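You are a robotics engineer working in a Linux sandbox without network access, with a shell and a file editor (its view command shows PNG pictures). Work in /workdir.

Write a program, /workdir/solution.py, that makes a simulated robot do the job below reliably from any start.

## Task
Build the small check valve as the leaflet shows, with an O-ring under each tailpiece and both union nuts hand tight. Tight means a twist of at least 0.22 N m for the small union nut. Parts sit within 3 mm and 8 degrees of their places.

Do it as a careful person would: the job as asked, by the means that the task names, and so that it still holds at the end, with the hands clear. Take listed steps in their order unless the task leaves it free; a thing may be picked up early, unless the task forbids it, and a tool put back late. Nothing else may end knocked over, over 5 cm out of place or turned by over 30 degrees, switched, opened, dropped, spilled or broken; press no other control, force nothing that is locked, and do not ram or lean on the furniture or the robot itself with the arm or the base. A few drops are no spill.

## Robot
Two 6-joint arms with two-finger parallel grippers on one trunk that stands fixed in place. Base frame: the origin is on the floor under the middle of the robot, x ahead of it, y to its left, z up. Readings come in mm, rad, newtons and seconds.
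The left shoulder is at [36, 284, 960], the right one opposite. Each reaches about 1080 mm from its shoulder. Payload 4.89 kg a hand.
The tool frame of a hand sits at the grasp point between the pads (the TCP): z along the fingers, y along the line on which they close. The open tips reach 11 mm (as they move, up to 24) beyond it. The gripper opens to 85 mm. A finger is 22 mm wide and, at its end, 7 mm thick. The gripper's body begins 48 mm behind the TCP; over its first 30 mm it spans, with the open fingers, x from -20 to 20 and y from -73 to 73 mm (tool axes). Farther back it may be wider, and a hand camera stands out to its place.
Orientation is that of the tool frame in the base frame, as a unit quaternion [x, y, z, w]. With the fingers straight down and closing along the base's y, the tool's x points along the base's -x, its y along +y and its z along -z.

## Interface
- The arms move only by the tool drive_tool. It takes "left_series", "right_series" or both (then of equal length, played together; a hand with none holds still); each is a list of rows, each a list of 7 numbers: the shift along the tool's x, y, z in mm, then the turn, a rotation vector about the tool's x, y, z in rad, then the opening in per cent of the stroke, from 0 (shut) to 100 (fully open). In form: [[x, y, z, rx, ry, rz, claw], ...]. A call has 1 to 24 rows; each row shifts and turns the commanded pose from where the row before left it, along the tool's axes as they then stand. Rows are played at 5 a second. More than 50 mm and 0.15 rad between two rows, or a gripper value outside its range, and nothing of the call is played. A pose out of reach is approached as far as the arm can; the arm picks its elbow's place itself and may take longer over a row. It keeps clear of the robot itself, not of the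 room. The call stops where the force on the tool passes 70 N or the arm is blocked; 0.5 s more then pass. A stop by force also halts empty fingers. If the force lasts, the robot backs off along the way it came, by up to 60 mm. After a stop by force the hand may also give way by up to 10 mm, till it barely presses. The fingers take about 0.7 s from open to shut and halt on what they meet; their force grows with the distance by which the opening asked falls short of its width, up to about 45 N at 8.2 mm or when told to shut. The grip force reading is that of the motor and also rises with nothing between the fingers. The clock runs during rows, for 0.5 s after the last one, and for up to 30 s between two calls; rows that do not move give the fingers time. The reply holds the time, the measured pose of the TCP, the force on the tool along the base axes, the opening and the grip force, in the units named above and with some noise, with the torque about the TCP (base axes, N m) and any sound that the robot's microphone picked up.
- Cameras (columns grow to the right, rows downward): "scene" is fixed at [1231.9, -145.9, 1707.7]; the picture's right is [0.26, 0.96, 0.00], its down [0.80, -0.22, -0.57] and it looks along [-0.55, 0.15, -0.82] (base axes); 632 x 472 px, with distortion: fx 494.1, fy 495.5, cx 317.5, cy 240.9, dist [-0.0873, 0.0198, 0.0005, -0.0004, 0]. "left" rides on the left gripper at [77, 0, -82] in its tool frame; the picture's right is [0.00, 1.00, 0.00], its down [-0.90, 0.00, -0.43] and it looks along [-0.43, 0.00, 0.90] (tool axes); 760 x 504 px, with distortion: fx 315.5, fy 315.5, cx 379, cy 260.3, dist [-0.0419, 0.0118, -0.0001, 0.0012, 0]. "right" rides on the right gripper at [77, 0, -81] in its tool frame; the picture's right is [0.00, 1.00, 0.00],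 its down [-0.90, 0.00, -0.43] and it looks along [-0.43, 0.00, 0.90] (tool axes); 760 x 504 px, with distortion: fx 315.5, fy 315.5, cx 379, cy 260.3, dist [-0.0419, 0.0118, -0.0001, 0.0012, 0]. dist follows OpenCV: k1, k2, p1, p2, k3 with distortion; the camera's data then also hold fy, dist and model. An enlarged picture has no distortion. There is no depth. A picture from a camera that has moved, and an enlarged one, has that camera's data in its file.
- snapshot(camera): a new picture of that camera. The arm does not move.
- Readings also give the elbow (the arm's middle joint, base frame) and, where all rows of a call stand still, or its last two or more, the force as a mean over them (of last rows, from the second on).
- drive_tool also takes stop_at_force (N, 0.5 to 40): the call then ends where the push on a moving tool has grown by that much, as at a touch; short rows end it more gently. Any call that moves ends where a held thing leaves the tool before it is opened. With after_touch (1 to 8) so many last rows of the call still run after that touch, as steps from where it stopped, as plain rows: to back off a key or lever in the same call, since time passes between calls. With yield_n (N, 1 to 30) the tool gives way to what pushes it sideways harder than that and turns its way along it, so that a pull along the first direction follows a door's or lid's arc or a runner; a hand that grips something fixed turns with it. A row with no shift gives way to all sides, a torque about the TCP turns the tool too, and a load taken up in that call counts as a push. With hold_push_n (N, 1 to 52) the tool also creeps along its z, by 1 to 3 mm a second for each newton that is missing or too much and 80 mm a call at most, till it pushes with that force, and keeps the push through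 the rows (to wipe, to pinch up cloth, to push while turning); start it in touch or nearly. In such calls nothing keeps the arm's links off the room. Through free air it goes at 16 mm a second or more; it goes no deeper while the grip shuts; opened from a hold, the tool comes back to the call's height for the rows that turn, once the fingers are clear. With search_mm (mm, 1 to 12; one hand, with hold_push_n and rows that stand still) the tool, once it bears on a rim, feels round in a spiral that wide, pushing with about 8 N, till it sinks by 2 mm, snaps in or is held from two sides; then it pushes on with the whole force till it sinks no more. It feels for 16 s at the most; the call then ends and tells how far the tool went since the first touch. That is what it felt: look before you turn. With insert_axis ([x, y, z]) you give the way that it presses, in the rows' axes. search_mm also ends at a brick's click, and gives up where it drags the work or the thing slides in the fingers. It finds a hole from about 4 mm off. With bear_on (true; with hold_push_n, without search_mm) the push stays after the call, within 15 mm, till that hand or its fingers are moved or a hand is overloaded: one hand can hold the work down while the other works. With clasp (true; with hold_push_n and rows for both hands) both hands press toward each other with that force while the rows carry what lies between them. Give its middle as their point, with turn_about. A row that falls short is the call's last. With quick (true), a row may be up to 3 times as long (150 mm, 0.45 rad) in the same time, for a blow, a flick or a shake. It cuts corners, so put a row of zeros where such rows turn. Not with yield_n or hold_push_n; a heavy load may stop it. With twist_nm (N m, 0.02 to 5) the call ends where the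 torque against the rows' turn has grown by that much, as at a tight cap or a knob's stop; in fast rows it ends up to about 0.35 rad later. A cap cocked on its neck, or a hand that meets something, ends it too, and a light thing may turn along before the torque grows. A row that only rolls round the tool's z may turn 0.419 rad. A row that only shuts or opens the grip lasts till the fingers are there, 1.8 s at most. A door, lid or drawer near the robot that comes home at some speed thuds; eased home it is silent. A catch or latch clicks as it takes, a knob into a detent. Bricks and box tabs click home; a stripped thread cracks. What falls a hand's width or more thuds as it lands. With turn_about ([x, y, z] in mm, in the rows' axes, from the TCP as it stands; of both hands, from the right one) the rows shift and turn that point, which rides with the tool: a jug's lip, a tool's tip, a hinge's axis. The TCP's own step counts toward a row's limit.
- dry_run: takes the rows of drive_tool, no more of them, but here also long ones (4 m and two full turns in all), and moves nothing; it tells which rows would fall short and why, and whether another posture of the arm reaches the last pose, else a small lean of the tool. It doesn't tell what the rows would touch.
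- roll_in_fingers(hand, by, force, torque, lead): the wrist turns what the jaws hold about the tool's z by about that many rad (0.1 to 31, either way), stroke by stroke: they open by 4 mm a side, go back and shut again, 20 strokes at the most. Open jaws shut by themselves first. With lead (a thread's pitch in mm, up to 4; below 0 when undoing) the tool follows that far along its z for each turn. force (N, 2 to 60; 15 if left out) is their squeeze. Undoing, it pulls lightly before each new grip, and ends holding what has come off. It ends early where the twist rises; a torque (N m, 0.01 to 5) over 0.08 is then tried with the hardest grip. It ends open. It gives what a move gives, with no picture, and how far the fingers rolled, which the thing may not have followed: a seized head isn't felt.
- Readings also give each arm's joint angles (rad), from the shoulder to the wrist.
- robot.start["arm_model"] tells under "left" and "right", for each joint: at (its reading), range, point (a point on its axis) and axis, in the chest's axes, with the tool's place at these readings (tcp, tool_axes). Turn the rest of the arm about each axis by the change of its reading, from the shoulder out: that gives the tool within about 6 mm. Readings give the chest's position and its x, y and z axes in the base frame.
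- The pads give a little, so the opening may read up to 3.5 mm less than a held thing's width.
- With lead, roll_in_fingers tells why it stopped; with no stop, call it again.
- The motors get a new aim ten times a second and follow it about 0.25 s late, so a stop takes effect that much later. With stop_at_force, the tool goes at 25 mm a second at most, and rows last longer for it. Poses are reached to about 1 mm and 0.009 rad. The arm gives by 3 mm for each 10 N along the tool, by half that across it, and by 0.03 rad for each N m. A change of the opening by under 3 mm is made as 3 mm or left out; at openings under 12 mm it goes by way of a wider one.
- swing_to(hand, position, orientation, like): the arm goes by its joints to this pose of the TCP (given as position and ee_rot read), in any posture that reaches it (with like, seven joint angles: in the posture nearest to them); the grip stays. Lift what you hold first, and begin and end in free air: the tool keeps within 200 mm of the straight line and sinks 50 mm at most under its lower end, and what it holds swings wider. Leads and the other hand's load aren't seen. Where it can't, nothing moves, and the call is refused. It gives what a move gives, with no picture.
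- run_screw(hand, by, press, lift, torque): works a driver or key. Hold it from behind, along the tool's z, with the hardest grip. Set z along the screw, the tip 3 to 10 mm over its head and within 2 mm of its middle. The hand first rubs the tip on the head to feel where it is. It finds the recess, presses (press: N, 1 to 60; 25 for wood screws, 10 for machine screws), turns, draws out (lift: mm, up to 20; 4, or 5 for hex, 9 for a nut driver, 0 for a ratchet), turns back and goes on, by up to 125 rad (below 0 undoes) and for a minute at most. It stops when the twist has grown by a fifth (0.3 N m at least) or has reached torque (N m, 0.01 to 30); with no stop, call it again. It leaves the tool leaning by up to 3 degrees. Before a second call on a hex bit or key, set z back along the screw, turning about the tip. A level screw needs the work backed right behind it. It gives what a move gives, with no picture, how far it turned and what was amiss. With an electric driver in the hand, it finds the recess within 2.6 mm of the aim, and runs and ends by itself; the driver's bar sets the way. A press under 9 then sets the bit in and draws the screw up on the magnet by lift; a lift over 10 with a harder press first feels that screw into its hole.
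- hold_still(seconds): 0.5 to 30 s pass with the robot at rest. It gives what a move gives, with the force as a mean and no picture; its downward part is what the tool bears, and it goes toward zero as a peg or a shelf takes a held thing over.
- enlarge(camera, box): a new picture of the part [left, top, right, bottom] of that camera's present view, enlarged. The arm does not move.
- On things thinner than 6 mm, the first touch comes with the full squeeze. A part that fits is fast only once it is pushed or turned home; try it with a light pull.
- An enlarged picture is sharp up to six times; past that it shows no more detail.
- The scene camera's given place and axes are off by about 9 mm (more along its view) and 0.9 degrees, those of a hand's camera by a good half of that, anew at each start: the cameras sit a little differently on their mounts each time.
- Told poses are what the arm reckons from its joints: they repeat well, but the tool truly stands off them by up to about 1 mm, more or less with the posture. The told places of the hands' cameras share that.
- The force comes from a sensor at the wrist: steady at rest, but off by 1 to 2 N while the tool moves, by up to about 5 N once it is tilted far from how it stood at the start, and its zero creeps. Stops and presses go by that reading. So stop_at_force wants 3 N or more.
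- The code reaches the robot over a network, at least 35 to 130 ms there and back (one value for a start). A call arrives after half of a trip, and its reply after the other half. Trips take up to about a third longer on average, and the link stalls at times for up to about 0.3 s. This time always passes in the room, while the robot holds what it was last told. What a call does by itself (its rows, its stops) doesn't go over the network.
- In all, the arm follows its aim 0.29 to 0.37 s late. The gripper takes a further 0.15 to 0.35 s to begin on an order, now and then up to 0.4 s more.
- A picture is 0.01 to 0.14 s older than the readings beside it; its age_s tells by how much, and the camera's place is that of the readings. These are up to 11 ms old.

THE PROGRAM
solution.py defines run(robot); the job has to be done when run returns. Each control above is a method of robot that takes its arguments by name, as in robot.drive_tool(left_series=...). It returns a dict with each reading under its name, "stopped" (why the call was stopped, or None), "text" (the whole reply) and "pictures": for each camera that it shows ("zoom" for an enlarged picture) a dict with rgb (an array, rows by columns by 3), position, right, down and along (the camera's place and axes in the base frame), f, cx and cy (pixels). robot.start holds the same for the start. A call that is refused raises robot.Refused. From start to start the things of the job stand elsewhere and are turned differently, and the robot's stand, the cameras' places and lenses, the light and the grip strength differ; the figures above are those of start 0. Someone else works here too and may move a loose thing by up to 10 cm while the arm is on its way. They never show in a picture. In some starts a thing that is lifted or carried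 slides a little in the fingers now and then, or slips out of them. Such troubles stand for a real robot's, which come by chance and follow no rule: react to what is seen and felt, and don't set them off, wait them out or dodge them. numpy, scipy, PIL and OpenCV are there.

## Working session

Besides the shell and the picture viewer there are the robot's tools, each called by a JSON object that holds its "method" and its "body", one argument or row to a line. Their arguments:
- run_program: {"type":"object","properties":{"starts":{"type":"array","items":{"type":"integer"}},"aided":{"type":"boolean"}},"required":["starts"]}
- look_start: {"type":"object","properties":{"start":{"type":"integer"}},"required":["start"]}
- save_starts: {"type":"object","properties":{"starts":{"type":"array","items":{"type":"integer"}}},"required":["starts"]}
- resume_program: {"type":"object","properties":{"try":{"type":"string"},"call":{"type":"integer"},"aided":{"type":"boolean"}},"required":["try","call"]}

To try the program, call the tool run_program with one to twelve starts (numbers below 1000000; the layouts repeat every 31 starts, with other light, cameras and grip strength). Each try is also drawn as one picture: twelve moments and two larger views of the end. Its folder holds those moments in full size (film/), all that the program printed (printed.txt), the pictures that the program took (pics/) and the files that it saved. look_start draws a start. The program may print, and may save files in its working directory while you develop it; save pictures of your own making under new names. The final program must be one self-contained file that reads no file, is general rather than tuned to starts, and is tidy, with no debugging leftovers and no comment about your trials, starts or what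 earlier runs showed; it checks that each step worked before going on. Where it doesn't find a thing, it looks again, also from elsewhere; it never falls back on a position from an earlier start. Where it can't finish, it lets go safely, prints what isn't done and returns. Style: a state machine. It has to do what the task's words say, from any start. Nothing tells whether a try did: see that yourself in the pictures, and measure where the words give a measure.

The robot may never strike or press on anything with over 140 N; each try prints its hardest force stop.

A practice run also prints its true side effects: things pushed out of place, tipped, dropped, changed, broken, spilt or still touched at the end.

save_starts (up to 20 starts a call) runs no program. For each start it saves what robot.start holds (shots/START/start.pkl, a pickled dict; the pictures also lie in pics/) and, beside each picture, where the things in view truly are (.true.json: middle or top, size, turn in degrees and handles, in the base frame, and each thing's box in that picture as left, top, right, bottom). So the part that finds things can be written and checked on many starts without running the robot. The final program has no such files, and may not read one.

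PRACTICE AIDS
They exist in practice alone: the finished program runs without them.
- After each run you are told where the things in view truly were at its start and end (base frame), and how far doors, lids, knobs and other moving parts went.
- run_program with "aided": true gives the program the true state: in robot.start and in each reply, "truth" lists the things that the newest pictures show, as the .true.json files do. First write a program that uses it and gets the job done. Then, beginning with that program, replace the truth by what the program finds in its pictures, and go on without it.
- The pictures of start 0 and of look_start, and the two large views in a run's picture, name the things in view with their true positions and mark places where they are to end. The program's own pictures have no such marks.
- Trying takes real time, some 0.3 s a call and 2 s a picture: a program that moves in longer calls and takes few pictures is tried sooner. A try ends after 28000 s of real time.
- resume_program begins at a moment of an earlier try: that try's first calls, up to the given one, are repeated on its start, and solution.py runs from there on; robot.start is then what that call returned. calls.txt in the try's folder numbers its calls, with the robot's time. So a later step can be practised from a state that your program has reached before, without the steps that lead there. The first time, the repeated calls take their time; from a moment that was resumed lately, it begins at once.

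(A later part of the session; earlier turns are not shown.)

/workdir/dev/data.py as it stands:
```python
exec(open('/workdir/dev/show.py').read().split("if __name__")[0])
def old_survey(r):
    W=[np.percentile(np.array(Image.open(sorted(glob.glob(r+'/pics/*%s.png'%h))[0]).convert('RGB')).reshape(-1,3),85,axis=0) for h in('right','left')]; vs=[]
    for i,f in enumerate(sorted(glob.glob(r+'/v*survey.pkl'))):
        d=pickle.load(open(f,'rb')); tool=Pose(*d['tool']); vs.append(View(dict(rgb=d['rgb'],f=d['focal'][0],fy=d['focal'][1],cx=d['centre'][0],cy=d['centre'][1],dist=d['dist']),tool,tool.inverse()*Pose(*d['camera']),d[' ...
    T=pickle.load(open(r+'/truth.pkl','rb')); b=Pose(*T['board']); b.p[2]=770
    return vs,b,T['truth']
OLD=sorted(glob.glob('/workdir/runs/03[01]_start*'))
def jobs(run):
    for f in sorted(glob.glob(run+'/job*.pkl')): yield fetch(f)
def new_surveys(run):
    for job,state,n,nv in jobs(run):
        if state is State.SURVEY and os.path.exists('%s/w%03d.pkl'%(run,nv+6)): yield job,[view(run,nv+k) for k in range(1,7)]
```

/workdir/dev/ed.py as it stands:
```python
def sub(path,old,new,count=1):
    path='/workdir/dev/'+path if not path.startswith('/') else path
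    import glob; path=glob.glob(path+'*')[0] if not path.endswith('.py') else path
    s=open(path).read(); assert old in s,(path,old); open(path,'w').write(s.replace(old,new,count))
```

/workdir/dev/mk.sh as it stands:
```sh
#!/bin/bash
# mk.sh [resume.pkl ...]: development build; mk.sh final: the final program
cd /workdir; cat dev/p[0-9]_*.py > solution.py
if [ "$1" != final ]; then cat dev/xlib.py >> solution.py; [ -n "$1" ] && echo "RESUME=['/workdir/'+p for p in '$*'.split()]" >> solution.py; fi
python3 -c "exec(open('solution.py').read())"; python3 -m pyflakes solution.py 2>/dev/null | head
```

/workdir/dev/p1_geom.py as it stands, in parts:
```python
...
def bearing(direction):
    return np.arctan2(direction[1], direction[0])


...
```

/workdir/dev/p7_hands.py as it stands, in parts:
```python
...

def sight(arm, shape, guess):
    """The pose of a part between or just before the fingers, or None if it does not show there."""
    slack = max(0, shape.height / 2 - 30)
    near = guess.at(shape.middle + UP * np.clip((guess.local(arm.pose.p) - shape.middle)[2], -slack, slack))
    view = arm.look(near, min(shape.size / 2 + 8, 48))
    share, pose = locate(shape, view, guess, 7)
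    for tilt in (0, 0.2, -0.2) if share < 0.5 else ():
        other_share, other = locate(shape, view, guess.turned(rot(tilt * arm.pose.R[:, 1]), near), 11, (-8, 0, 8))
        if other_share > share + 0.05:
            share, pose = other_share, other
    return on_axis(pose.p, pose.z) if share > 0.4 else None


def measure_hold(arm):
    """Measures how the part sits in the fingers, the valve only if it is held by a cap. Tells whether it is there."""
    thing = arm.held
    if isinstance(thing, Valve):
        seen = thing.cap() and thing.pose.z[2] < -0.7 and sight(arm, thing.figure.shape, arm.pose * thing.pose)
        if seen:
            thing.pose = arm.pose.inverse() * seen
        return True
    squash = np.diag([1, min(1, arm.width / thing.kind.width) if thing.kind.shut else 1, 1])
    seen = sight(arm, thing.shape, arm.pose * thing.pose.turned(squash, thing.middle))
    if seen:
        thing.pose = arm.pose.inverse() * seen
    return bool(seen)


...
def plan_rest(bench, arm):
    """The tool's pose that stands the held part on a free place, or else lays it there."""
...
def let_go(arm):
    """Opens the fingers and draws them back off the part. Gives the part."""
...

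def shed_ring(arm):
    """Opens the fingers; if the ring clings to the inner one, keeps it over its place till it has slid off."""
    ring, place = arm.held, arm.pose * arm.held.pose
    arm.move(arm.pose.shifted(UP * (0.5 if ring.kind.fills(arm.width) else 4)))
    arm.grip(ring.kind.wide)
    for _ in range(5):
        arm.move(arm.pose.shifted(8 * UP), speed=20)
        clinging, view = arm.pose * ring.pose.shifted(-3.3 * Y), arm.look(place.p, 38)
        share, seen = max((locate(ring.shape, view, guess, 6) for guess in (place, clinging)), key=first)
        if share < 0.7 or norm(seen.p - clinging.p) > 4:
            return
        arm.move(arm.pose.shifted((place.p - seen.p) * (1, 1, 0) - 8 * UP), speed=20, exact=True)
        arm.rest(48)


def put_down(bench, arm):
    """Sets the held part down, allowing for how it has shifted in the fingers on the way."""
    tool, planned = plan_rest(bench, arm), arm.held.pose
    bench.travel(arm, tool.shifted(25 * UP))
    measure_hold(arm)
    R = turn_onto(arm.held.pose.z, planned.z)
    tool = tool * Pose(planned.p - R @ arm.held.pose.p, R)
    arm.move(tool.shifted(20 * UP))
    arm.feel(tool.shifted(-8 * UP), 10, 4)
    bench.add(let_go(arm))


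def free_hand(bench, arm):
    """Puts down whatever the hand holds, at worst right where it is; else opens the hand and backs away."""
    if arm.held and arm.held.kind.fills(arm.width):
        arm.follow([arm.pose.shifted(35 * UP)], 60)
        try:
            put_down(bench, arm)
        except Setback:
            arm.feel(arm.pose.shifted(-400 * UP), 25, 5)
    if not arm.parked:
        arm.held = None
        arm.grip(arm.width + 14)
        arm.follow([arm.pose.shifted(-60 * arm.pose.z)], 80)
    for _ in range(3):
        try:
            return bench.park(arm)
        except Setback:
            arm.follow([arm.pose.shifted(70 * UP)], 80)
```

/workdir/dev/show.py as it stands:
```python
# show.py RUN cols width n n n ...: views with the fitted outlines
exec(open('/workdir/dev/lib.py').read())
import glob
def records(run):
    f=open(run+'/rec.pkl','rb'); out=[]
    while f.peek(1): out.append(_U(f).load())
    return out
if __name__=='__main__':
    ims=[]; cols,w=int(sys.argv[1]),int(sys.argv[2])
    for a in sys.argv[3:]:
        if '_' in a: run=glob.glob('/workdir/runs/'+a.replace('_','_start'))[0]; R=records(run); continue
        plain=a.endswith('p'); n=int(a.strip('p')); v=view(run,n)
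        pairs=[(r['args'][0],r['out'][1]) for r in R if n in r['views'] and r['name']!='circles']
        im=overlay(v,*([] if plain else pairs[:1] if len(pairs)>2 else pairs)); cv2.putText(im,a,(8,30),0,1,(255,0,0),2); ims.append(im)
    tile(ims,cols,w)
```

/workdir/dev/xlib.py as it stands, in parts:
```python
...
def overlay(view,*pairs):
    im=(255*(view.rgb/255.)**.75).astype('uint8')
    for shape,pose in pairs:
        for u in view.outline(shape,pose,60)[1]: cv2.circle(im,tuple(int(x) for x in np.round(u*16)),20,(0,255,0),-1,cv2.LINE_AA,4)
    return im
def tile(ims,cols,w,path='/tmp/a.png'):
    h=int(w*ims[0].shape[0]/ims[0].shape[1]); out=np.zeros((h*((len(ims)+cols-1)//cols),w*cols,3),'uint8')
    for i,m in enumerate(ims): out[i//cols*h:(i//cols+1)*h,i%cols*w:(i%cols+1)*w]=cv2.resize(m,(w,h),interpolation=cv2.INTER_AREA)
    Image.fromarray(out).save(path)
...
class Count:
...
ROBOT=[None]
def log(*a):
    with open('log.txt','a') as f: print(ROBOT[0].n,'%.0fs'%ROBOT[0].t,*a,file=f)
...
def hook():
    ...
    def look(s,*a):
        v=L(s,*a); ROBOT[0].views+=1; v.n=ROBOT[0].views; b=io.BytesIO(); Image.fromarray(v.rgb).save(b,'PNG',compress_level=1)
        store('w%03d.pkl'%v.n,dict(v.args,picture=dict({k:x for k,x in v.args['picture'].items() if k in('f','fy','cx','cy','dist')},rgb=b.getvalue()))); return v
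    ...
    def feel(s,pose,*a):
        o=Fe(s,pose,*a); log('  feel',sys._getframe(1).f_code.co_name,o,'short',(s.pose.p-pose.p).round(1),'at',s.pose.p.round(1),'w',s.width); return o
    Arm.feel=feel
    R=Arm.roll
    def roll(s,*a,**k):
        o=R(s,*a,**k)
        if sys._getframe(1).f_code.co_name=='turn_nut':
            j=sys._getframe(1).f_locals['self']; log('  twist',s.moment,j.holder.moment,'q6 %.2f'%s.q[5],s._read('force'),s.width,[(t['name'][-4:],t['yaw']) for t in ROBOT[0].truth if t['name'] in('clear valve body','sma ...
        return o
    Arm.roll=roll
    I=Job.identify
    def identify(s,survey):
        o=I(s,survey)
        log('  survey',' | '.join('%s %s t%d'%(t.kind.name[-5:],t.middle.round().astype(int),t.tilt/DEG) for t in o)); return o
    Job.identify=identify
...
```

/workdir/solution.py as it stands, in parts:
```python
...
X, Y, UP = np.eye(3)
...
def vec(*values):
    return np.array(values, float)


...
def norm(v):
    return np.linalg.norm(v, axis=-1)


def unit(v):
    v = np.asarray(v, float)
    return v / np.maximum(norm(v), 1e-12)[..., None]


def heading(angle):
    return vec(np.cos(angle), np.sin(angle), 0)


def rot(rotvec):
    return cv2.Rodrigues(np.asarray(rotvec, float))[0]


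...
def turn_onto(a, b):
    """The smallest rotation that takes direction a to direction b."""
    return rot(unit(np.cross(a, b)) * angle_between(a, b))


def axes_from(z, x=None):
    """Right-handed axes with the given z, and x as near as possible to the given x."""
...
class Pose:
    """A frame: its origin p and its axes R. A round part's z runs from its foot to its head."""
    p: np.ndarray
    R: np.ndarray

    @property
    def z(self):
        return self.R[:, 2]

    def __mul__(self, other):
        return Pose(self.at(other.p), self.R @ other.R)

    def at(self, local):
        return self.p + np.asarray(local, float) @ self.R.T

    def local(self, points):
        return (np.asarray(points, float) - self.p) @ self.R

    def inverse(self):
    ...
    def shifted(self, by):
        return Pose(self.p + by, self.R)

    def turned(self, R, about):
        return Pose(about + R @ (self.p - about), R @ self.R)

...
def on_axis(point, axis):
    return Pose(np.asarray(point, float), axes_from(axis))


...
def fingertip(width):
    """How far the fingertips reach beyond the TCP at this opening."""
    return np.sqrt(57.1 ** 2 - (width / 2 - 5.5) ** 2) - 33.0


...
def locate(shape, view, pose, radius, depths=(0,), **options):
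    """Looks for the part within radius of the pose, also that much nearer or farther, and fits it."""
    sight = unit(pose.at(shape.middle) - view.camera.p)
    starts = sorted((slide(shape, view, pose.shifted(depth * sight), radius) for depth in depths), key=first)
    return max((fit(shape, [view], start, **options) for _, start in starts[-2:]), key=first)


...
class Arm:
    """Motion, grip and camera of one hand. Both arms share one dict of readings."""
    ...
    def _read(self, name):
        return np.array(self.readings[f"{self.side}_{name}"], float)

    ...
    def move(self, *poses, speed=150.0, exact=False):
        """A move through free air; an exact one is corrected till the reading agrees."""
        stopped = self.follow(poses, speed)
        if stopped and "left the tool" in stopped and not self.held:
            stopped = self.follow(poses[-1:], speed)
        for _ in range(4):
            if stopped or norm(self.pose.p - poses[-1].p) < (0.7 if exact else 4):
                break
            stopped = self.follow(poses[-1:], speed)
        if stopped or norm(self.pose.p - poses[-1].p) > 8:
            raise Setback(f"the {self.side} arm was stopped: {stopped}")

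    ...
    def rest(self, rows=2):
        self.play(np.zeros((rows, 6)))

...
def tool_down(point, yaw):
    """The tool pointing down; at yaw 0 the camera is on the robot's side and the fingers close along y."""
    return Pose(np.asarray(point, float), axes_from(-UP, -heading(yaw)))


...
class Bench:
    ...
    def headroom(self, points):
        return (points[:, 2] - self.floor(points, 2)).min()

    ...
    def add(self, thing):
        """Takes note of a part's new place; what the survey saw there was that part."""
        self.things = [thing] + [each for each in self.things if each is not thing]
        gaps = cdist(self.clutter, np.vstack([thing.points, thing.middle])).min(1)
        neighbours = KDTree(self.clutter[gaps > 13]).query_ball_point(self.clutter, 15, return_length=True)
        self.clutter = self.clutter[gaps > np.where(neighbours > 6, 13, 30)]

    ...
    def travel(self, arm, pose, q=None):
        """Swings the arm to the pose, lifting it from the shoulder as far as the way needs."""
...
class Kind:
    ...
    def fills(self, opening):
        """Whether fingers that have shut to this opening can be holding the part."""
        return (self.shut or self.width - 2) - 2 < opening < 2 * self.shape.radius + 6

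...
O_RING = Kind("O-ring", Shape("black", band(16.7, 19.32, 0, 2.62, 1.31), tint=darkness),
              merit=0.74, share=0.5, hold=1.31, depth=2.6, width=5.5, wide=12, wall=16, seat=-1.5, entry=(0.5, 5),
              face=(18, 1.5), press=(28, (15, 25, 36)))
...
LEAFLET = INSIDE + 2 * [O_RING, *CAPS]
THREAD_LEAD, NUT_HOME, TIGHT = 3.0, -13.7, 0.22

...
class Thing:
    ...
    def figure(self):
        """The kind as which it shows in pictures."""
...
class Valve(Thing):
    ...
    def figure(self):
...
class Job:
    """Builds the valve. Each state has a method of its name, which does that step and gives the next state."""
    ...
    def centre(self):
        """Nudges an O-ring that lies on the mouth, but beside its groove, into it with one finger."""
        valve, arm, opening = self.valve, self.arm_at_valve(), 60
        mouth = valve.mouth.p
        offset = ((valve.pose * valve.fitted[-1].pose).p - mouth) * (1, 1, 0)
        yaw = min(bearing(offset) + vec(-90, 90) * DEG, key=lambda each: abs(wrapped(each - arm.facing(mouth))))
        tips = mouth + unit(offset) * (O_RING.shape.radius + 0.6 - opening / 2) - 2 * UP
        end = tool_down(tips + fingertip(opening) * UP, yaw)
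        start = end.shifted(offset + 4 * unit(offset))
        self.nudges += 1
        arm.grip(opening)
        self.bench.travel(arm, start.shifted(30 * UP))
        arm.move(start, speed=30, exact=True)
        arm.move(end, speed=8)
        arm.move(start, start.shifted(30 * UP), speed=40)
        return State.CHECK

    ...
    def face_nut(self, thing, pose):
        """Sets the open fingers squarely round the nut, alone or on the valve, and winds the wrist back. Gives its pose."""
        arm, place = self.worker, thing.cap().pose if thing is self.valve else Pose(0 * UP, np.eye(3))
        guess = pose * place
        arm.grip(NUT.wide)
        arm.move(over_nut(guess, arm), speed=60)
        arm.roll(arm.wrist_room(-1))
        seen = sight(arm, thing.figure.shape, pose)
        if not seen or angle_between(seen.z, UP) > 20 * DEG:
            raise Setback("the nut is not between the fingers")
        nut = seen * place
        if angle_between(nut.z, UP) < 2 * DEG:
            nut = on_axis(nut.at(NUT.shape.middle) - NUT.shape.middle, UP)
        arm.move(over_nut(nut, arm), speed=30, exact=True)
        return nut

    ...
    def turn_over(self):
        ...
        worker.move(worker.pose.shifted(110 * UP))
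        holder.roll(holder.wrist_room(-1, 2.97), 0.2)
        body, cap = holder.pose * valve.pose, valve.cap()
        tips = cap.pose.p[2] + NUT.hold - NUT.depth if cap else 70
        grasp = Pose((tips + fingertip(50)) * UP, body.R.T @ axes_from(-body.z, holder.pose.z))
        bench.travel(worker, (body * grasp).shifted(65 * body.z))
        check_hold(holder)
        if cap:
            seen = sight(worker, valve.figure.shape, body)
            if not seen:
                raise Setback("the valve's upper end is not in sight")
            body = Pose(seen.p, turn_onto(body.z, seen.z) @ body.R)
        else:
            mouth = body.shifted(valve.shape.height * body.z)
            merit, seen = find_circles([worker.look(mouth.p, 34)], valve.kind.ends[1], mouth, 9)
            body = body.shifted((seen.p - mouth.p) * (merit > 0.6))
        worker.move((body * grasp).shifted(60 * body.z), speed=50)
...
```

```bash
cd /workdir; python3 - <<'EOF'
exec(open('/workdir/dev/ed.py').read())
sub('p3_','''    @property
    def moment(self):''','''    @property
    def force(self):
        return self._read("force")

    @property
    def moment(self):''')
sub('p3_','''                break
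            stopped = self.follow(poses[-1:], speed)
''','''                break
            stopped = "it bears on something" if norm(self.force) > 18 else self.follow(poses[-1:], speed)
''')
sub('p7_','''def sight(arm, shape, guess):
    """The pose of a part between or just before the fingers, or None if it does not show there."""
    slack = max(0, shape.height / 2 - 30)
    near = guess.at(shape.middle + UP * np.clip((guess.local(arm.pose.p) - shape.middle)[2], -slack, slack))
    view = arm.look(near, min(shape.size / 2 + 8, 48))
    share, pose = locate(shape, view, guess, 7)
    for tilt in (0, 0.2, -0.2) if share < 0.5 else ():
        other_share, other = locate(shape, view, guess.turned(rot(tilt * arm.pose.R[:, 1]), near), 11, (-8, 0, 8))
        if other_share > share + 0.05:
            share, pose = other_share, other
    return on_axis(pose.p, pose.z) if share > 0.4 else None
''','''def sight(arm, kind, guess):
    """The pose of a part between or just before the fingers, or None if it does not show there."""
    shape, slack = kind.shape, max(0, kind.shape.height / 2 - 30)
    near = guess.at(shape.middle + UP * np.clip((guess.local(arm.pose.p) - shape.middle)[2], -slack, slack))
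    view = arm.look(near, min(shape.size / 2 + 8, 48))
    usual, tilts = (0.9, np.kron(vec(0.2, -0.2, 0.4, -0.4)[:, None], (X, Y))) if kind.flat else (0.5, (0.2 * Y, -0.2 * Y))
    share, pose = locate(shape, view, guess, 7)
    for tilt in (0 * Y, *tilts) if share < usual else ():
        other_share, other = locate(shape, view, guess.turned(rot(arm.pose.R @ tilt), near), 11, (-8, 0, 8))
        if other_share > share + 0.05:
            share, pose = other_share, other
    return on_axis(pose.p, pose.z) if share > usual - 0.1 else None
''')
sub('p7_','sight(arm, thing.figure.shape, arm','sight(arm, thing.figure, arm')
sub('p7_','sight(arm, thing.shape, arm','sight(arm, thing.kind, arm')
sub('p8_','sight(arm, thing.figure.shape, pose)','sight(arm, thing.figure, pose)')
sub('p8_','sight(worker, valve.figure.shape, body)','sight(worker, valve.figure, body)')
s=open('/workdir/dev/p7_hands.py').read()
a=s.index('def shed_ring'); b=s.index('def free_hand')
s=s[:a]+'''def shed_ring(arm):
    """Opens the fingers. The ring may cling to the inner one, so that comes back over its place till it has slid off."""
    ring, place = arm.held, arm.pose * arm.held.pose
    gripped = ring.kind.fills(arm.width)
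    arm.move(arm.pose.shifted(UP * (0.5 if gripped else 4)))
    aside = (ring.kind.wide - (arm.width if gripped else ring.kind.width)) / 2 * Y
    arm.grip(ring.kind.wide)
    arm.move(arm.pose.shifted(arm.pose.R @ aside + 2.5 * UP), speed=8, exact=True)
    for _ in range(6):
        clinging, view = arm.pose * ring.pose.shifted(-aside), arm.look(place.p, 38)
        share, seen = max((locate(ring.shape, view, guess, 6) for guess in (place, clinging)), key=first)
        wall = seen.local(clinging.p + RING_RADIUS * unit(np.cross(np.cross(clinging.z, arm.pose.R[:, 1]), clinging.z)))
        if share < 0.7 or np.hypot(norm(wall[:2]) - RING_RADIUS, wall[2]) > 2:
            return
        arm.rest(48)


def put_down(bench, arm):
    """Sets the held part down, allowing for how it has shifted or swung round in the fingers on the way."""
    tool, planned = plan_rest(bench, arm), arm.held.pose
    above = UP * max(20, arm.held.sag + 5 - bench.headroom(tool.p[None]))
    bench.travel(arm, tool.shifted(above + 5 * UP))
    measure_hold(arm)
    R = turn_onto(arm.held.pose.z, planned.z)
    tool = tool * Pose(planned.p - R @ arm.held.pose.p, R)
    arm.move(tool.shifted(above))
    arm.feel(tool.shifted(-8 * UP), 10, 4)
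    bench.add(let_go(arm))


'''+s[b:]
open('/workdir/dev/p7_hands.py','w').write(s)
sub('p6_','THREAD_LEAD, NUT_HOME, TIGHT = 3.0, -13.7, 0.22','RING_RADIUS, THREAD_LEAD, NUT_HOME, TIGHT = 18.0, 3.0, -13.7, 0.22')
sub('p8_','''        """Nudges an O-ring that lies on the mouth, but beside its groove, into it with one finger."""''','''        """Nudges an O-ring that lies beside its groove into it, with a finger that rises to help it over the lip."""''')
sub('p8_','''opening / 2) - 2 * UP
        end = tool_down(tips + fingertip(opening) * UP, yaw)
        start = end.shifted(offset + 4 * unit(offset))''','''opening / 2) - 0.3 * UP
        end = tool_down(tips + fingertip(opening) * UP, yaw)
        start = end.shifted((norm(offset) + 3) * (unit(offset) - 0.4 * UP))''')
sub('p8_','''        arm.move(end, speed=8)
        arm.move(start, start.shifted(30 * UP), speed=40)''','''        arm.move(end, speed=4)
        arm.move(start, start.shifted(30 * UP), speed=30)''')
sub('xlib.py','''    I=Job.identify''','''    Fo,Gr=Arm.follow,Arm.grip
    def ringlog(s,what):
        f=sys._getframe(2); by=[f.f_code.co_name,f.f_back.f_code.co_name]
        B=[t for t in ROBOT[0].truth if t['name']=='clear valve body']; T=[t for t in ROBOT[0].truth if t['name']=='thin o-ring']
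        if B and T and ('shed_ring' in by or 'centre' in by):
            b=vec(*B[0]['centre'])+52*UP; t=min(T,key=lambda t:norm(vec(*t['centre'])-b)); R=axes_from(-UP,s.pose.R[:,0])
            log('  ring',what,((vec(*t['centre'])-b)@R).round(1),'t',t['tilt'],'tip',((s.pose.at(fingertip(s.width)*UP)-b)@R).round(1),'F',s.force[2],'bt',B[0]['tilt'])
    def follow(s,*a,**k): o=Fo(s,*a,**k); ringlog(s,'moved'); return o
    def grip(s,*a): Gr(s,*a); ringlog(s,'grip')
    Arm.follow,Arm.grip=follow,grip
    I=Job.identify''')
EOF
cat > dev/x_off.py <<'EOF'

_FT=Job.find_top
def _ft(s,arm,*a):
    o=_FT(s,arm,*a); s.off=0*UP
    if not a and s.todo[0] is O_RING and len(s.todo)==WHICH[0] and not getattr(s,'forced',0):
        s.forced=1; s.off=heading(WHICH[1])*4.5; s.valve.pose=s.valve.pose.shifted(s.off); log('FORCED')
    return o
Job.find_top=_ft
_In=Job.insert
def _ins(s):
    s.off=0*UP
    try: return _In(s)
    finally: s.valve.pose=s.valve.pose.shifted(-s.off)
Job.insert=_ins
_run=run; WHICH=[0,0]
def run(robot):
    g=np.random.default_rng(int(robot.start['left_position'][0]*10)); WHICH[:]=g.choice([3,3,6]),g.uniform(0,7); _run(robot)
EOF
dev/mk.sh; cat dev/x_off.py >> solution.py; python3 - <<'EOF'
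exec(open('/workdir/solution.py').read())
print(np.kron(vec(0.2, -0.2, 0.4, -0.4)[:, None], (X, Y)))
EOF
```

```text
[[ 0.2  0.   0. ]
 [ 0.   0.2  0. ]
 [-0.2 -0.  -0. ]
 [-0.  -0.2 -0. ]
 [ 0.4  0.   0. ]
 [ 0.   0.4  0. ]
 [-0.4 -0.  -0. ]
 [-0.  -0.4 -0. ]]
```

{"method": "run_program", "body": {
  "starts": [47,48,49,50,51,52,53,54,55,56,57,58],
  "aided": true
}}

```text
start 47: the program ran to its end; ended at 413 s after 211 calls; force stops 0; side effects: none; picture: runs/047_start47/film.png
truly, at the start (base frame, mm): clear valve body middle [737.0, 250.0, 785.0], turned 176.0 degrees; grey ball cage middle [881.0, -16.0, 795.0], turned -22.0 degrees; orange check ball middle [705.0, 55.0, 783.0], turned -163.0 degrees; thick seat seal middle [795.0, -10.0, 781.0], turned 0.0 degrees; small tailpiece middle [660.0, -40.0, 785.0], turned 13.0 degrees; small tailpiece middle [543.0, 129.0, 783.0], turned -41.0 degrees; white seat carrier middle [722.0, -32.0, 785.0], turned -26.0 degrees; thin o-ring middle [465.0, 85.0, 780.0], turned 0.0 degrees; small union nut middle [870.0, 85.0, 782.0], turned 0.0 degrees; thin o-ring middle [465.0, 0.0, 780.0], turned 0.0 degrees; small union nut middle [1014.0, -5.0, 772.0], turned 14.0 degrees; inlet union nut middle [495.0, 298.0, 791.0], turned -114.0 degrees; inlet tailpiece middle [478.0, 306.0, 791.0], turned 66.0 degrees; clear check valve middle [550.0, 274.0, 791.0], turned 66.0 degrees; valve leaflet middle [520.0, 510.0, 893.0], turned 0.0 degrees; outlet union nut middle [606.0, 249.0, 791.0], turned 66.0 degrees
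truly, at the end (base frame, mm): clear valve body middle [737.0, 250.0, 785.0], turned 176.0 degrees; grey ball cage middle [881.0, -16.0, 795.0], turned -22.0 degrees; orange check ball middle [705.0, 55.0, 783.0], turned -163.0 degrees; thick seat seal middle [795.0, -10.0, 781.0], turned 0.0 degrees; small tailpiece middle [660.0, -40.0, 785.0], turned 13.0 degrees; small tailpiece middle [543.0, 129.0, 783.0], turned -41.0 degrees; white seat carrier middle [722.0, -32.0, 785.0], turned -26.0 degrees; thin o-ring middle [465.0, 85.0, 780.0], turned 0.0 degrees; small union nut middle [870.0, 85.0, 782.0], turned 0.0 degrees; thin o-ring middle [465.0, 0.0, 780.0], turned 0.0 degrees; small union nut middle [1014.0, -5.0, 772.0], turned 14.0 degrees; valve leaflet middle [520.0, 510.0, 893.0], turned 0.0 degrees
calibrate: the left camera does not see the O-rings well enough
calibrate: the left camera does not see the O-rings well enough
calibrate: the left camera does not see the O-rings well enough
calibrate: the left camera does not see the O-rings well enough
calibrate: the left camera does not see the O-rings well enough
not done: cage, ball, seat seal, carrier, O-ring, tailpiece, union nut, O-ring, tailpiece, union nut

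start 48: the program ran to its end; ended at 165 s after 101 calls; force stops 0; side effects: none; picture: runs/047_start48/film.png
truly, at the start (base frame, mm): clear valve body middle [797.0, 78.0, 785.0], turned 117.0 degrees; grey ball cage middle [777.0, -176.0, 795.0], turned -92.0 degrees; orange check ball middle [624.0, -82.0, 783.0], turned 29.0 degrees; thick seat seal middle [696.0, -145.0, 781.0], turned -45.0 degrees; small tailpiece middle [582.0, 104.0, 783.0], turned -45.0 degrees; small tailpiece middle [518.0, 40.0, 783.0], turned -45.0 degrees; white seat carrier middle [655.0, 133.0, 773.0], turned -104.0 degrees; thin o-ring middle [530.0, 156.0, 780.0], turned -45.0 degrees; small union nut middle [740.0, -77.0, 783.0], turned -134.0 degrees; thin o-ring middle [470.0, 95.0, 780.0], turned -45.0 degrees; small union nut middle [892.0, -259.0, 772.0], turned -134.0 degrees; inlet tailpiece middle [695.0, 303.0, 791.0], turned 21.0 degrees; inlet union nut middle [702.0, 286.0, 791.0], turned -159.0 degrees; clear check valve middle [724.0, 229.0, 791.0], turned 21.0 degrees; outlet union nut middle [746.0, 172.0, 791.0], turned 21.0 degrees; valve leaflet middle [860.0, 401.0, 893.0], turned -46.0 degrees
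truly, at the end (base frame, mm): clear valve body middle [797.0, 78.0, 785.0], turned 117.0 degrees; grey ball cage middle [710.0, -181.0, 795.0], turned -93.0 degrees; orange check ball middle [624.0, -82.0, 783.0], turned 29.0 degrees; thick seat seal middle [696.0, -145.0, 781.0], turned -45.0 degrees; small tailpiece middle [582.0, 104.0, 783.0], turned -45.0 degrees; small tailpiece middle [518.0, 40.0, 783.0], turned -45.0 degrees; white seat carrier middle [655.0, 133.0, 773.0], turned -104.0 degrees; thin o-ring middle [530.0, 156.0, 780.0], turned -45.0 degrees; small union nut middle [740.0, -77.0, 783.0], turned -134.0 degrees; thin o-ring middle [470.0, 95.0, 780.0], turned -45.0 degrees; small union nut middle [892.0, -259.0, 772.0], turned -134.0 degrees
calibrate: the right camera does not see the O-rings well enough
calibrate: the right camera does not see the O-rings well enough
calibrate: the right camera does not see the O-rings well enough
calibrate: the right camera does not see the O-rings well enough
calibrate: the right camera does not see the O-rings well enough
not done: cage, ball, seat seal, carrier, O-ring, tailpiece, union nut, O-ring, tailpiece, union nut

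start 49: the program ran to its end; ended at 1285 s after 737 calls; force stops 0; side effects: none; picture: runs/047_start49/film.png
truly, at the start (base frame, mm): clear valve body middle [677.0, -118.0, 823.0], turned -30.0 degrees; grey ball cage middle [870.0, -75.0, 795.0], turned -26.0 degrees; orange check ball middle [677.0, -2.0, 783.0], turned -9.0 degrees; thick seat seal middle [795.0, -110.0, 781.0], turned 0.0 degrees; small tailpiece middle [538.0, -15.0, 783.0], turned 0.0 degrees; small tailpiece middle [538.0, -105.0, 783.0], turned 0.0 degrees; white seat carrier middle [705.0, 53.0, 773.0], turned -134.0 degrees; thin o-ring middle [465.0, -15.0, 780.0], turned 0.0 degrees; small union nut middle [872.0, -4.0, 782.0], turned -160.0 degrees; thin o-ring middle [465.0, -100.0, 780.0], turned 0.0 degrees; small union nut middle [1003.0, -114.0, 777.0], turned -130.0 degrees; valve leaflet middle [544.0, 432.0, 893.0], turned 0.0 degrees; clear check valve middle [550.0, 174.0, 791.0], turned 66.0 degrees; outlet union nut middle [606.0, 149.0, 791.0], turned 66.0 degrees; inlet union nut middle [495.0, 198.0, 791.0], turned -114.0 degrees; outlet tailpiece middle [623.0, 141.0, 791.0], turned -114.0 degrees
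truly, at the end (base frame, mm): clear valve body middle [691.0, -60.0, 851.0], turned -22.0 degrees; small tailpiece middle [691.0, -60.0, 917.0], turned -75.0 degrees; small tailpiece middle [692.0, -60.0, 785.0], turned -77.0 degrees; white seat carrier middle [691.0, -60.0, 889.0], turned 177.0 degrees; small union nut middle [691.0, -60.0, 901.0], turned -33.0 degrees; thin o-ring middle [691.0, -60.0, 902.0], turned -104.0 degrees; small union nut middle [691.0, -60.0, 800.0], turned -34.0 degrees; valve leaflet middle [544.0, 432.0, 893.0], turned 0.0 degrees
truly, parts that move: desk sign back leaf turns from -20 (shut) to 0 (open) degrees: 0 at the start, 0 to 0 on the way, 0 at the end
press: the O-ring stands 2.9 mm proud
nut tight at 0.36 N m
nut tight at 0.39 N m

start 50: the program ran to its end; ended at 1220 s after 709 calls; force stops 0; side effects: none; picture: runs/047_start50/film.png
truly, at the start (base frame, mm): clear valve body middle [715.0, 111.0, 785.0], turned -12.0 degrees; grey ball cage middle [743.0, -67.0, 796.0], turned -35.0 degrees; orange check ball middle [643.0, -113.0, 783.0], turned -3.0 degrees; thick seat seal middle [795.0, -110.0, 781.0], turned 0.0 degrees; small tailpiece middle [538.0, -15.0, 783.0], turned 0.0 degrees; small tailpiece middle [719.0, -164.0, 781.0], turned -137.0 degrees; white seat carrier middle [733.0, 30.0, 783.0], turned -131.0 degrees; thin o-ring middle [465.0, -15.0, 780.0], turned 0.0 degrees; small union nut middle [870.0, -15.0, 782.0], turned 0.0 degrees; thin o-ring middle [465.0, -100.0, 780.0], turned 0.0 degrees; small union nut middle [1006.0, -44.0, 777.0], turned -31.0 degrees; clear check valve middle [550.0, 174.0, 791.0], turned 66.0 degrees; valve leaflet middle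 [517.0, 361.0, 893.0], turned 1.0 degrees; inlet union nut middle [494.0, 198.0, 791.0], turned -114.0 degrees; inlet tailpiece middle [478.0, 206.0, 791.0], turned 66.0 degrees; outlet union nut middle [606.0, 149.0, 791.0], turned 66.0 degrees
truly, at the end (base frame, mm): clear valve body middle [691.0, -60.0, 851.0], turned -107.0 degrees; grey ball cage middle [691.0, -59.0, 846.0], turned -105.0 degrees; orange check ball middle [691.0, -59.0, 857.0], turned 12.0 degrees; thick seat seal middle [691.0, -59.0, 873.0], turned -69.0 degrees; small tailpiece middle [691.0, -59.0, 917.0], turned 59.0 degrees; small tailpiece middle [691.0, -59.0, 785.0], turned -112.0 degrees; white seat carrier middle [691.0, -60.0, 889.0], turned 125.0 degrees; small union nut middle [691.0, -60.0, 901.0], turned 91.0 degrees; small union nut middle [691.0, -60.0, 800.0], turned 159.0 degrees
truly, parts that move: desk sign back leaf turns from -20 (shut) to 0 (open) degrees: 0 at the start, 0 to 0 on the way, 0 at the end
nut tight at 0.35 N m
nut tight at 0.37 N m

start 51: the program ran to its end; ended at 1488 s after 875 calls; force stops 0; side effects: none; picture: runs/047_start51/film.png
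truly, at the start (base frame, mm): clear valve body middle [774.0, -54.0, 823.0], turned -167.0 degrees; grey ball cage middle [933.0, -153.0, 795.0], turned -158.0 degrees; orange check ball middle [730.0, -116.0, 783.0], turned -126.0 degrees; thick seat seal middle [845.0, -160.0, 781.0], turned 0.0 degrees; small tailpiece middle [707.0, -215.0, 780.0], turned -131.0 degrees; small tailpiece middle [583.0, -81.0, 783.0], turned -126.0 degrees; white seat carrier middle [678.0, -58.0, 784.0], turned 96.0 degrees; thin o-ring middle [515.0, -65.0, 780.0], turned 0.0 degrees; small union nut middle [920.0, -65.0, 782.0], turned 0.0 degrees; thin o-ring middle [515.0, -150.0, 780.0], turned 0.0 degrees; small union nut middle [1064.0, -195.0, 772.0], turned 6.0 degrees; inlet union nut middle [545.0, 148.0, 791.0], turned -114.0 degrees; inlet tailpiece middle [528.0, 156.0, 791.0], turned 66.0 degrees; clear check valve middle [600.0, 124.0, 791.0], turned 66.0 degrees; outlet union nut middle [656.0, 99.0, 791.0], turned 66.0 degrees; valve leaflet middle [672.0, 379.0, 893.0], turned 1.0 degrees
truly, at the end (base frame, mm): clear valve body middle [721.0, -91.0, 851.0], turned -172.0 degrees; small tailpiece middle [722.0, -90.0, 916.0], turned 108.0 degrees; small tailpiece middle [722.0, -90.0, 785.0], turned -10.0 degrees; white seat carrier middle [721.0, -91.0, 889.0], turned -165.0 degrees; small union nut middle [721.0, -91.0, 901.0], turned 104.0 degrees; thin o-ring middle [721.0, -91.0, 800.0], turned -134.0 degrees; small union nut middle [721.0, -91.0, 800.0], turned -98.0 degrees
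truly, parts that move: desk sign back leaf turns from -20 (shut) to 0 (open) degrees: 0 at the start, 0 to 0 on the way, 0 at the end
check: the O-ring is not in its place
nut tight at 0.37 N m
nut tight at 0.74 N m

start 52: the program ran to its end; ended at 544 s after 285 calls; force stops 0; side effects: none; picture: runs/047_start52/film.png
truly, at the start (base frame, mm): clear valve body middle [735.0, -75.0, 823.0], turned 110.0 degrees; grey ball cage middle [874.0, -49.0, 795.0], turned -57.0 degrees; orange check ball middle [807.0, 11.0, 783.0], turned -100.0 degrees; thick seat seal middle [895.0, -110.0, 781.0], turned 0.0 degrees; small tailpiece middle [634.0, 20.0, 783.0], turned 23.0 degrees; small tailpiece middle [880.0, -167.0, 780.0], turned -12.0 degrees; white seat carrier middle [803.0, -60.0, 785.0], turned 173.0 degrees; thin o-ring middle [565.0, -15.0, 780.0], turned 0.0 degrees; small union nut middle [970.0, -15.0, 782.0], turned 0.0 degrees; thin o-ring middle [565.0, -100.0, 780.0], turned 0.0 degrees; small union nut middle [994.0, -110.0, 782.0], turned 146.0 degrees; inlet tailpiece middle [578.0, 206.0, 791.0], turned 66.0 degrees; inlet union nut middle [595.0, 198.0, 791.0], turned -114.0 degrees; clear check valve middle [650.0, 174.0, 791.0], turned 66.0 degrees; outlet union nut middle [706.0, 149.0, 791.0], turned 66.0 degrees; outlet tailpiece middle [723.0, 141.0, 791.0], turned -114.0 degrees
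truly, at the end (base frame, mm): clear valve body middle [771.0, -21.0, 823.0], turned 140.0 degrees; grey ball cage middle [771.0, -21.0, 818.0], turned 31.0 degrees; orange check ball middle [807.0, 11.0, 783.0], turned -100.0 degrees; thick seat seal middle [895.0, -110.0, 781.0], turned 0.0 degrees; small tailpiece middle [634.0, 20.0, 783.0], turned 23.0 degrees; small tailpiece middle [880.0, -167.0, 780.0], turned -12.0 degrees; white seat carrier middle [803.0, -60.0, 785.0], turned 173.0 degrees; thin o-ring middle [565.0, -15.0, 780.0], turned 0.0 degrees; small union nut middle [970.0, -15.0, 782.0], turned 0.0 degrees; thin o-ring middle [565.0, -100.0, 780.0], turned 0.0 degrees; small union nut middle [994.0, -110.0, 782.0], turned 146.0 degrees; valve leaflet middle [618.0, 410.0, 893.0], turned -1.0 degrees
truly, parts that move: desk sign back leaf turns from -20 (shut) to 0 (open) degrees: 0 at the start, 0 to 0 on the way, 0 at the end
fetch: no ball is at [806.  12. 783.]
fetch: no ball is at [807.  12. 783.]
fetch: no ball is in sight
fetch: no ball is in sight
fetch: no ball is in sight
not done: ball, seat seal, carrier, O-ring, tailpiece, union nut, O-ring, tailpiece, union nut

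start 53: the program ran to its end; ended at 1479 s after 815 calls; force stops 0; side effects: none; picture: runs/047_start53/film.png
truly, at the start (base frame, mm): clear valve body middle [570.0, 103.0, 823.0], turned -13.0 degrees; grey ball cage middle [763.0, 64.0, 795.0], turned 98.0 degrees; orange check ball middle [644.0, -15.0, 783.0], turned -146.0 degrees; thick seat seal middle [745.0, -10.0, 781.0], turned 0.0 degrees; small tailpiece middle [483.0, 55.0, 783.0], turned 79.0 degrees; small tailpiece middle [545.0, -50.0, 783.0], turned -30.0 degrees; white seat carrier middle [562.0, 34.0, 783.0], turned 21.0 degrees; thin o-ring middle [415.0, 85.0, 780.0], turned 0.0 degrees; small union nut middle [726.0, 142.0, 780.0], turned 5.0 degrees; thin o-ring middle [415.0, 0.0, 780.0], turned 0.0 degrees; small union nut middle [840.0, -72.0, 778.0], turned -87.0 degrees; red desk sign middle [729.0, 396.0, 807.0], turned -16.0 degrees; desk sign back leaf middle [735.0, 415.0, 807.0], turned to 0.0 degrees (shut -20.0, open 0.0); outlet tailpiece middle [573.0, 241.0, 791.0], turned -114.0 degrees; outlet union nut middle [556.0, 249.0, 791.0], turned 66.0 degrees; valve leaflet middle [470.0, 508.0, 893.0], turned 2.0 degrees
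truly, at the end (base frame, mm): clear valve body middle [640.0, 39.0, 851.0], turned 24.0 degrees; small tailpiece middle [641.0, 39.0, 785.0], turned 4.0 degrees; small tailpiece middle [545.0, -50.0, 783.0], turned -30.0 degrees; thin o-ring middle [689.0, 43.0, 773.0], turned -143.0 degrees; small union nut middle [640.0, 39.0, 800.0], turned 119.0 degrees; small union nut middle [840.0, -72.0, 778.0], turned -87.0 degrees; valve leaflet middle [470.0, 508.0, 893.0], turned 2.0 degrees
truly, parts that move: desk sign back leaf turns from -20 (shut) to 0 (open) degrees: 0 at the start, 0 to 0 on the way, 0 at the end
insert: the right arm was stopped: stopped in row 11 (right hand): the held thing left the tool; the commanded pose is now the measured one
check: the O-ring is not in its place
nut tight at 0.36 N m
fetch: no O-ring is in sight
fetch: the left hand cannot get at the O-ring
fetch: the left hand cannot get at the O-ring
fetch: the left hand cannot get at the O-ring
fetch: the left hand cannot get at the O-ring
not done: O-ring, tailpiece, union nut

start 54: the program ran to its end; ended at 1451 s after 846 calls; force stops 0; side effects: none; picture: runs/047_start54/film.png
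truly, at the start (base frame, mm): clear valve body middle [618.0, -105.0, 822.0], turned -176.0 degrees; grey ball cage middle [752.0, -85.0, 796.0], turned 0.0 degrees; orange check ball middle [698.0, -165.0, 783.0], turned 97.0 degrees; thick seat seal middle [795.0, -160.0, 781.0], turned 0.0 degrees; small tailpiece middle [532.0, -93.0, 783.0], turned -19.0 degrees; small tailpiece middle [453.0, -6.0, 781.0], turned 173.0 degrees; white seat carrier middle [691.0, -23.0, 784.0], turned 137.0 degrees; thin o-ring middle [465.0, -65.0, 780.0], turned 0.0 degrees; small union nut middle [870.0, -65.0, 782.0], turned 0.0 degrees; thin o-ring middle [465.0, -150.0, 780.0], turned 0.0 degrees; small union nut middle [992.0, -177.0, 779.0], turned -71.0 degrees; valve leaflet middle [520.0, 360.0, 893.0], turned 0.0 degrees; inlet union nut middle [495.0, 148.0, 791.0], turned -114.0 degrees; inlet tailpiece middle [478.0, 156.0, 791.0], turned 66.0 degrees; clear check valve middle [550.0, 124.0, 791.0], turned 66.0 degrees; outlet union nut middle [606.0, 99.0, 791.0], turned 66.0 degrees
truly, at the end (base frame, mm): clear valve body middle [690.0, -110.0, 851.0], turned -177.0 degrees; small tailpiece middle [690.0, -109.0, 785.0], turned 68.0 degrees; small tailpiece middle [690.0, -109.0, 916.0], turned 53.0 degrees; white seat carrier middle [690.0, -110.0, 889.0], turned 24.0 degrees; small union nut middle [690.0, -110.0, 901.0], turned 123.0 degrees; small union nut middle [690.0, -110.0, 800.0], turned 138.0 degrees
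truly, parts that move: desk sign back leaf turns from -20 (shut) to 0 (open) degrees: 0 at the start, 0 to 0 on the way, 0 at the end
nut tight at 0.39 N m
check: the O-ring is not in its place
insert: the right arm was stopped: stopped in row 2 (right hand): the held thing left the tool; the commanded pose is now the measured one
nut tight at 0.37 N m

start 55: the program ran to its end; ended at 209 s after 116 calls; force stops 0; side effects: none; picture: runs/047_start55/film.png
truly, at the start (base frame, mm): clear valve body middle [714.0, 28.0, 823.0], turned -24.0 degrees; grey ball cage middle [740.0, -97.0, 795.0], turned -39.0 degrees; orange check ball middle [644.0, 66.0, 781.0], turned -28.0 degrees; thick seat seal middle [697.0, -145.0, 781.0], turned -45.0 degrees; small tailpiece middle [605.0, 166.0, 780.0], turned 54.0 degrees; small tailpiece middle [481.0, -8.0, 780.0], turned 177.0 degrees; white seat carrier middle [686.0, 103.0, 773.0], turned 155.0 degrees; thin o-ring middle [530.0, 156.0, 780.0], turned -45.0 degrees; small union nut middle [788.0, -165.0, 782.0], turned 100.0 degrees; thin o-ring middle [470.0, 95.0, 780.0], turned -45.0 degrees; small union nut middle [861.0, -301.0, 772.0], turned -48.0 degrees; inlet tailpiece middle [696.0, 303.0, 791.0], turned 21.0 degrees; inlet union nut middle [702.0, 286.0, 791.0], turned -159.0 degrees; clear check valve middle [724.0, 228.0, 791.0], turned 21.0 degrees; outlet union nut middle [746.0, 171.0, 791.0], turned 21.0 degrees; outlet tailpiece middle [753.0, 154.0, 791.0], turned -159.0 degrees
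truly, at the end (base frame, mm): clear valve body middle [714.0, 28.0, 823.0], turned -24.0 degrees; grey ball cage middle [740.0, -97.0, 795.0], turned -39.0 degrees; orange check ball middle [644.0, 66.0, 781.0], turned -28.0 degrees; thick seat seal middle [697.0, -145.0, 781.0], turned -45.0 degrees; small tailpiece middle [605.0, 166.0, 780.0], turned 54.0 degrees; small tailpiece middle [481.0, -8.0, 780.0], turned 177.0 degrees; white seat carrier middle [686.0, 103.0, 773.0], turned 155.0 degrees; thin o-ring middle [530.0, 156.0, 780.0], turned -45.0 degrees; small union nut middle [788.0, -165.0, 782.0], turned 100.0 degrees; thin o-ring middle [470.0, 95.0, 780.0], turned -45.0 degrees; small union nut middle [861.0, -301.0, 772.0], turned -48.0 degrees
calibrate: the right camera does not see the O-rings well enough
calibrate: the right camera does not see the O-rings well enough
calibrate: the right camera does not see the O-rings well enough
calibrate: the right camera does not see the O-rings well enough
calibrate: the right camera does not see the O-rings well enough
not done: cage, ball, seat seal, carrier, O-ring, tailpiece, union nut, O-ring, tailpiece, union nut

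start 56: the program ran to its end; ended at 1230 s after 686 calls; force stops 0; side effects: none; picture: runs/047_start56/film.png
truly, at the start (base frame, mm): clear valve body middle [780.0, -3.0, 823.0], turned 167.0 degrees; grey ball cage middle [880.0, 16.0, 795.0], turned 50.0 degrees; orange check ball middle [734.0, -90.0, 781.0], turned -53.0 degrees; thick seat seal middle [895.0, -110.0, 781.0], turned 0.0 degrees; small tailpiece middle [780.0, -167.0, 780.0], turned -31.0 degrees; small tailpiece middle [583.0, -165.0, 780.0], turned 173.0 degrees; white seat carrier middle [703.0, 58.0, 773.0], turned 179.0 degrees; thin o-ring middle [565.0, -15.0, 780.0], turned 0.0 degrees; small union nut middle [970.0, -15.0, 782.0], turned 0.0 degrees; thin o-ring middle [565.0, -100.0, 780.0], turned 0.0 degrees; small union nut middle [1058.0, -174.0, 778.0], turned -172.0 degrees; inlet tailpiece middle [578.0, 206.0, 791.0], turned 66.0 degrees; inlet union nut middle [595.0, 198.0, 791.0], turned -114.0 degrees; clear check valve middle [650.0, 174.0, 791.0], turned 66.0 degrees; valve leaflet middle [626.0, 412.0, 893.0], turned -1.0 degrees; outlet union nut middle [706.0, 149.0, 791.0], turned 66.0 degrees
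truly, at the end (base frame, mm): clear valve body middle [670.0, -131.0, 849.0], turned -170.0 degrees; grey ball cage middle [670.0, -131.0, 854.0], turned -104.0 degrees; small tailpiece middle [780.0, -167.0, 780.0], turned -31.0 degrees; small tailpiece middle [671.0, -131.0, 783.0], turned -52.0 degrees; thin o-ring middle [759.0, -60.0, 773.0], turned 0.0 degrees; small union nut middle [670.0, -131.0, 799.0], turned 126.0 degrees; small union nut middle [1058.0, -174.0, 778.0], turned -173.0 degrees; valve leaflet middle [626.0, 412.0, 893.0], turned -1.0 degrees
truly, parts that move: desk sign back leaf turns from -20 (shut) to 0 (open) degrees: 0 at the start, 0 to 0 on the way, 0 at the end
check: the O-ring is not in its place
nut tight at 0.43 N m
stand: no body is at [ 670. -131.  849.]
stand: no body is at [ 670. -131.  849.]
stand: no body is at [ 670. -131.  849.]
survey: the valve's body is not in sight
survey: the valve's body is not in sight
not done: O-ring, tailpiece, union nut

start 57: the program ran to its end; ended at 1501 s after 846 calls; force stops 0; side effects: none; picture: runs/047_start57/film.png
truly, at the start (base frame, mm): clear valve body middle [661.0, 21.0, 795.0], turned 23.0 degrees; grey ball cage middle [844.0, 1.0, 795.0], turned -6.0 degrees; orange check ball middle [606.0, 144.0, 771.0], turned 7.0 degrees; thick seat seal middle [845.0, -60.0, 781.0], turned 0.0 degrees; small tailpiece middle [774.0, -100.0, 784.0], turned -58.0 degrees; small tailpiece middle [575.0, -92.0, 783.0], turned -81.0 degrees; white seat carrier middle [620.0, 10.0, 783.0], turned -104.0 degrees; thin o-ring middle [515.0, 35.0, 780.0], turned 0.0 degrees; small union nut middle [920.0, 35.0, 782.0], turned 0.0 degrees; thin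 o-ring middle [515.0, -50.0, 780.0], turned 0.0 degrees; small union nut middle [1023.0, -63.0, 782.0], turned 98.0 degrees; valve leaflet middle [572.0, 435.0, 893.0], turned -1.0 degrees; outlet union nut middle [656.0, 199.0, 791.0], turned 66.0 degrees; clear check valve middle [600.0, 224.0, 791.0], turned 66.0 degrees; outlet tailpiece middle [673.0, 191.0, 791.0], turned -114.0 degrees; red desk sign middle [829.0, 346.0, 807.0], turned -16.0 degrees
truly, at the end (base frame, mm): 
truly, parts that move: desk sign back leaf turns from -20 (shut) to 0 (open) degrees: 0 at the start, 0 to 0 on the way, 0 at the end
nut tight at 0.38 N m
insert: the tailpiece does not go onto the valve
fetch: no tailpiece is at [612. -85. 784.]
fetch: the right arm was stopped: stopped in row 9 (right hand): the held thing left the tool; the commanded pose is now the measured one
fetch: no union nut is at [535. 210. 786.]
fetch: the left camera has no place from which to see [1199.  -56.  772.]
fetch: the left camera has no place from which to see [1199.  -61.  772.]
fetch: no union nut is at [683. 174. 786.]
not done: union nut

start 58: the program ran to its end; ended at 1578 s after 850 calls; force stops 1, the hardest at 70 N; side effects: none; picture: runs/047_start58/film.png
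truly, at the start (base frame, mm): clear valve body middle [716.0, 228.0, 784.0], turned 0.0 degrees; grey ball cage middle [766.0, 74.0, 796.0], turned -55.0 degrees; orange check ball middle [651.0, 7.0, 783.0], turned 54.0 degrees; thick seat seal middle [795.0, -10.0, 781.0], turned 0.0 degrees; small tailpiece middle [523.0, -66.0, 780.0], turned 92.0 degrees; small tailpiece middle [527.0, 83.0, 783.0], turned -150.0 degrees; white seat carrier middle [618.0, 169.0, 775.0], turned 179.0 degrees; thin o-ring middle [465.0, 85.0, 780.0], turned 0.0 degrees; small union nut middle [836.0, 92.0, 782.0], turned -117.0 degrees; thin o-ring middle [465.0, 0.0, 780.0], turned 0.0 degrees; small union nut middle [976.0, 72.0, 782.0], turned 177.0 degrees; valve leaflet middle [528.0, 531.0, 893.0], turned 1.0 degrees; inlet union nut middle [495.0, 298.0, 791.0], turned -114.0 degrees; inlet tailpiece middle [478.0, 306.0, 791.0], turned 66.0 degrees; clear check valve middle [550.0, 274.0, 791.0], turned 66.0 degrees; outlet union nut middle [606.0, 249.0, 791.0], turned 66.0 degrees
truly, at the end (base frame, mm): clear valve body middle [682.0, -2.0, 851.0], turned 48.0 degrees; grey ball cage middle [682.0, -2.0, 855.0], turned 150.0 degrees; small tailpiece middle [523.0, -66.0, 780.0], turned 92.0 degrees; small tailpiece middle [682.0, -2.0, 785.0], turned 121.0 degrees; small union nut middle [682.0, -2.0, 800.0], turned -120.0 degrees; thin o-ring middle [705.0, 109.0, 773.0], turned -11.0 degrees; small union nut middle [976.0, 72.0, 782.0], turned 177.0 degrees; valve leaflet middle [528.0, 531.0, 893.0], turned 1.0 degrees
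truly, parts that move: desk sign back leaf turns from -20 (shut) to 0 (open) degrees: 0 at the start, 0 to 0 on the way, 0 at the end
fetch: the left hand cannot get at the carrier
fetch: the left arm was stopped: stopped in row 12 (left hand): the held thing left the tool; the commanded pose is now the measured one
check: the O-ring is not in its place
nut tight at 0.36 N m
fetch: no O-ring is at [707. 112. 773.]
fetch: no O-ring is at [707. 109. 774.]
fetch: no O-ring is at [707. 109. 773.]
fetch: no O-ring is in sight
fetch: no O-ring is in sight
not done: O-ring, tailpiece, union nut
```

```bash
cd /workdir; python3 - <<'EOF'
exec(open('/workdir/dev/data.py').read())
ims=[]
for s in (47,48,55):
    run='/workdir/runs/047_start%d'%s
    J=list(jobs(run)); b=J[1][0].bench.board; print(s,b.p,np.degrees(bearing(b.R[:,0])),[j[2:] for j in J][:4])
    ims+=[np.array(Image.open(sorted(glob.glob(run+'/film/*'))[0]).convert('RGB')),overlay(view(run,1)),overlay(view(run,2))]
tile(ims,3,520)
EOF
```

```text
47 [696.  28. 750.] 0.0 [(0, 0), (40, 14), (43, 14), (82, 28)]
48 [ 956. -232.  750.] -20.0 [(0, 0), (18, 7), (21, 7), (38, 14)]
55 [712.  76. 780.] 0.0 [(0, 0), (21, 8), (24, 8), (44, 16)]
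```

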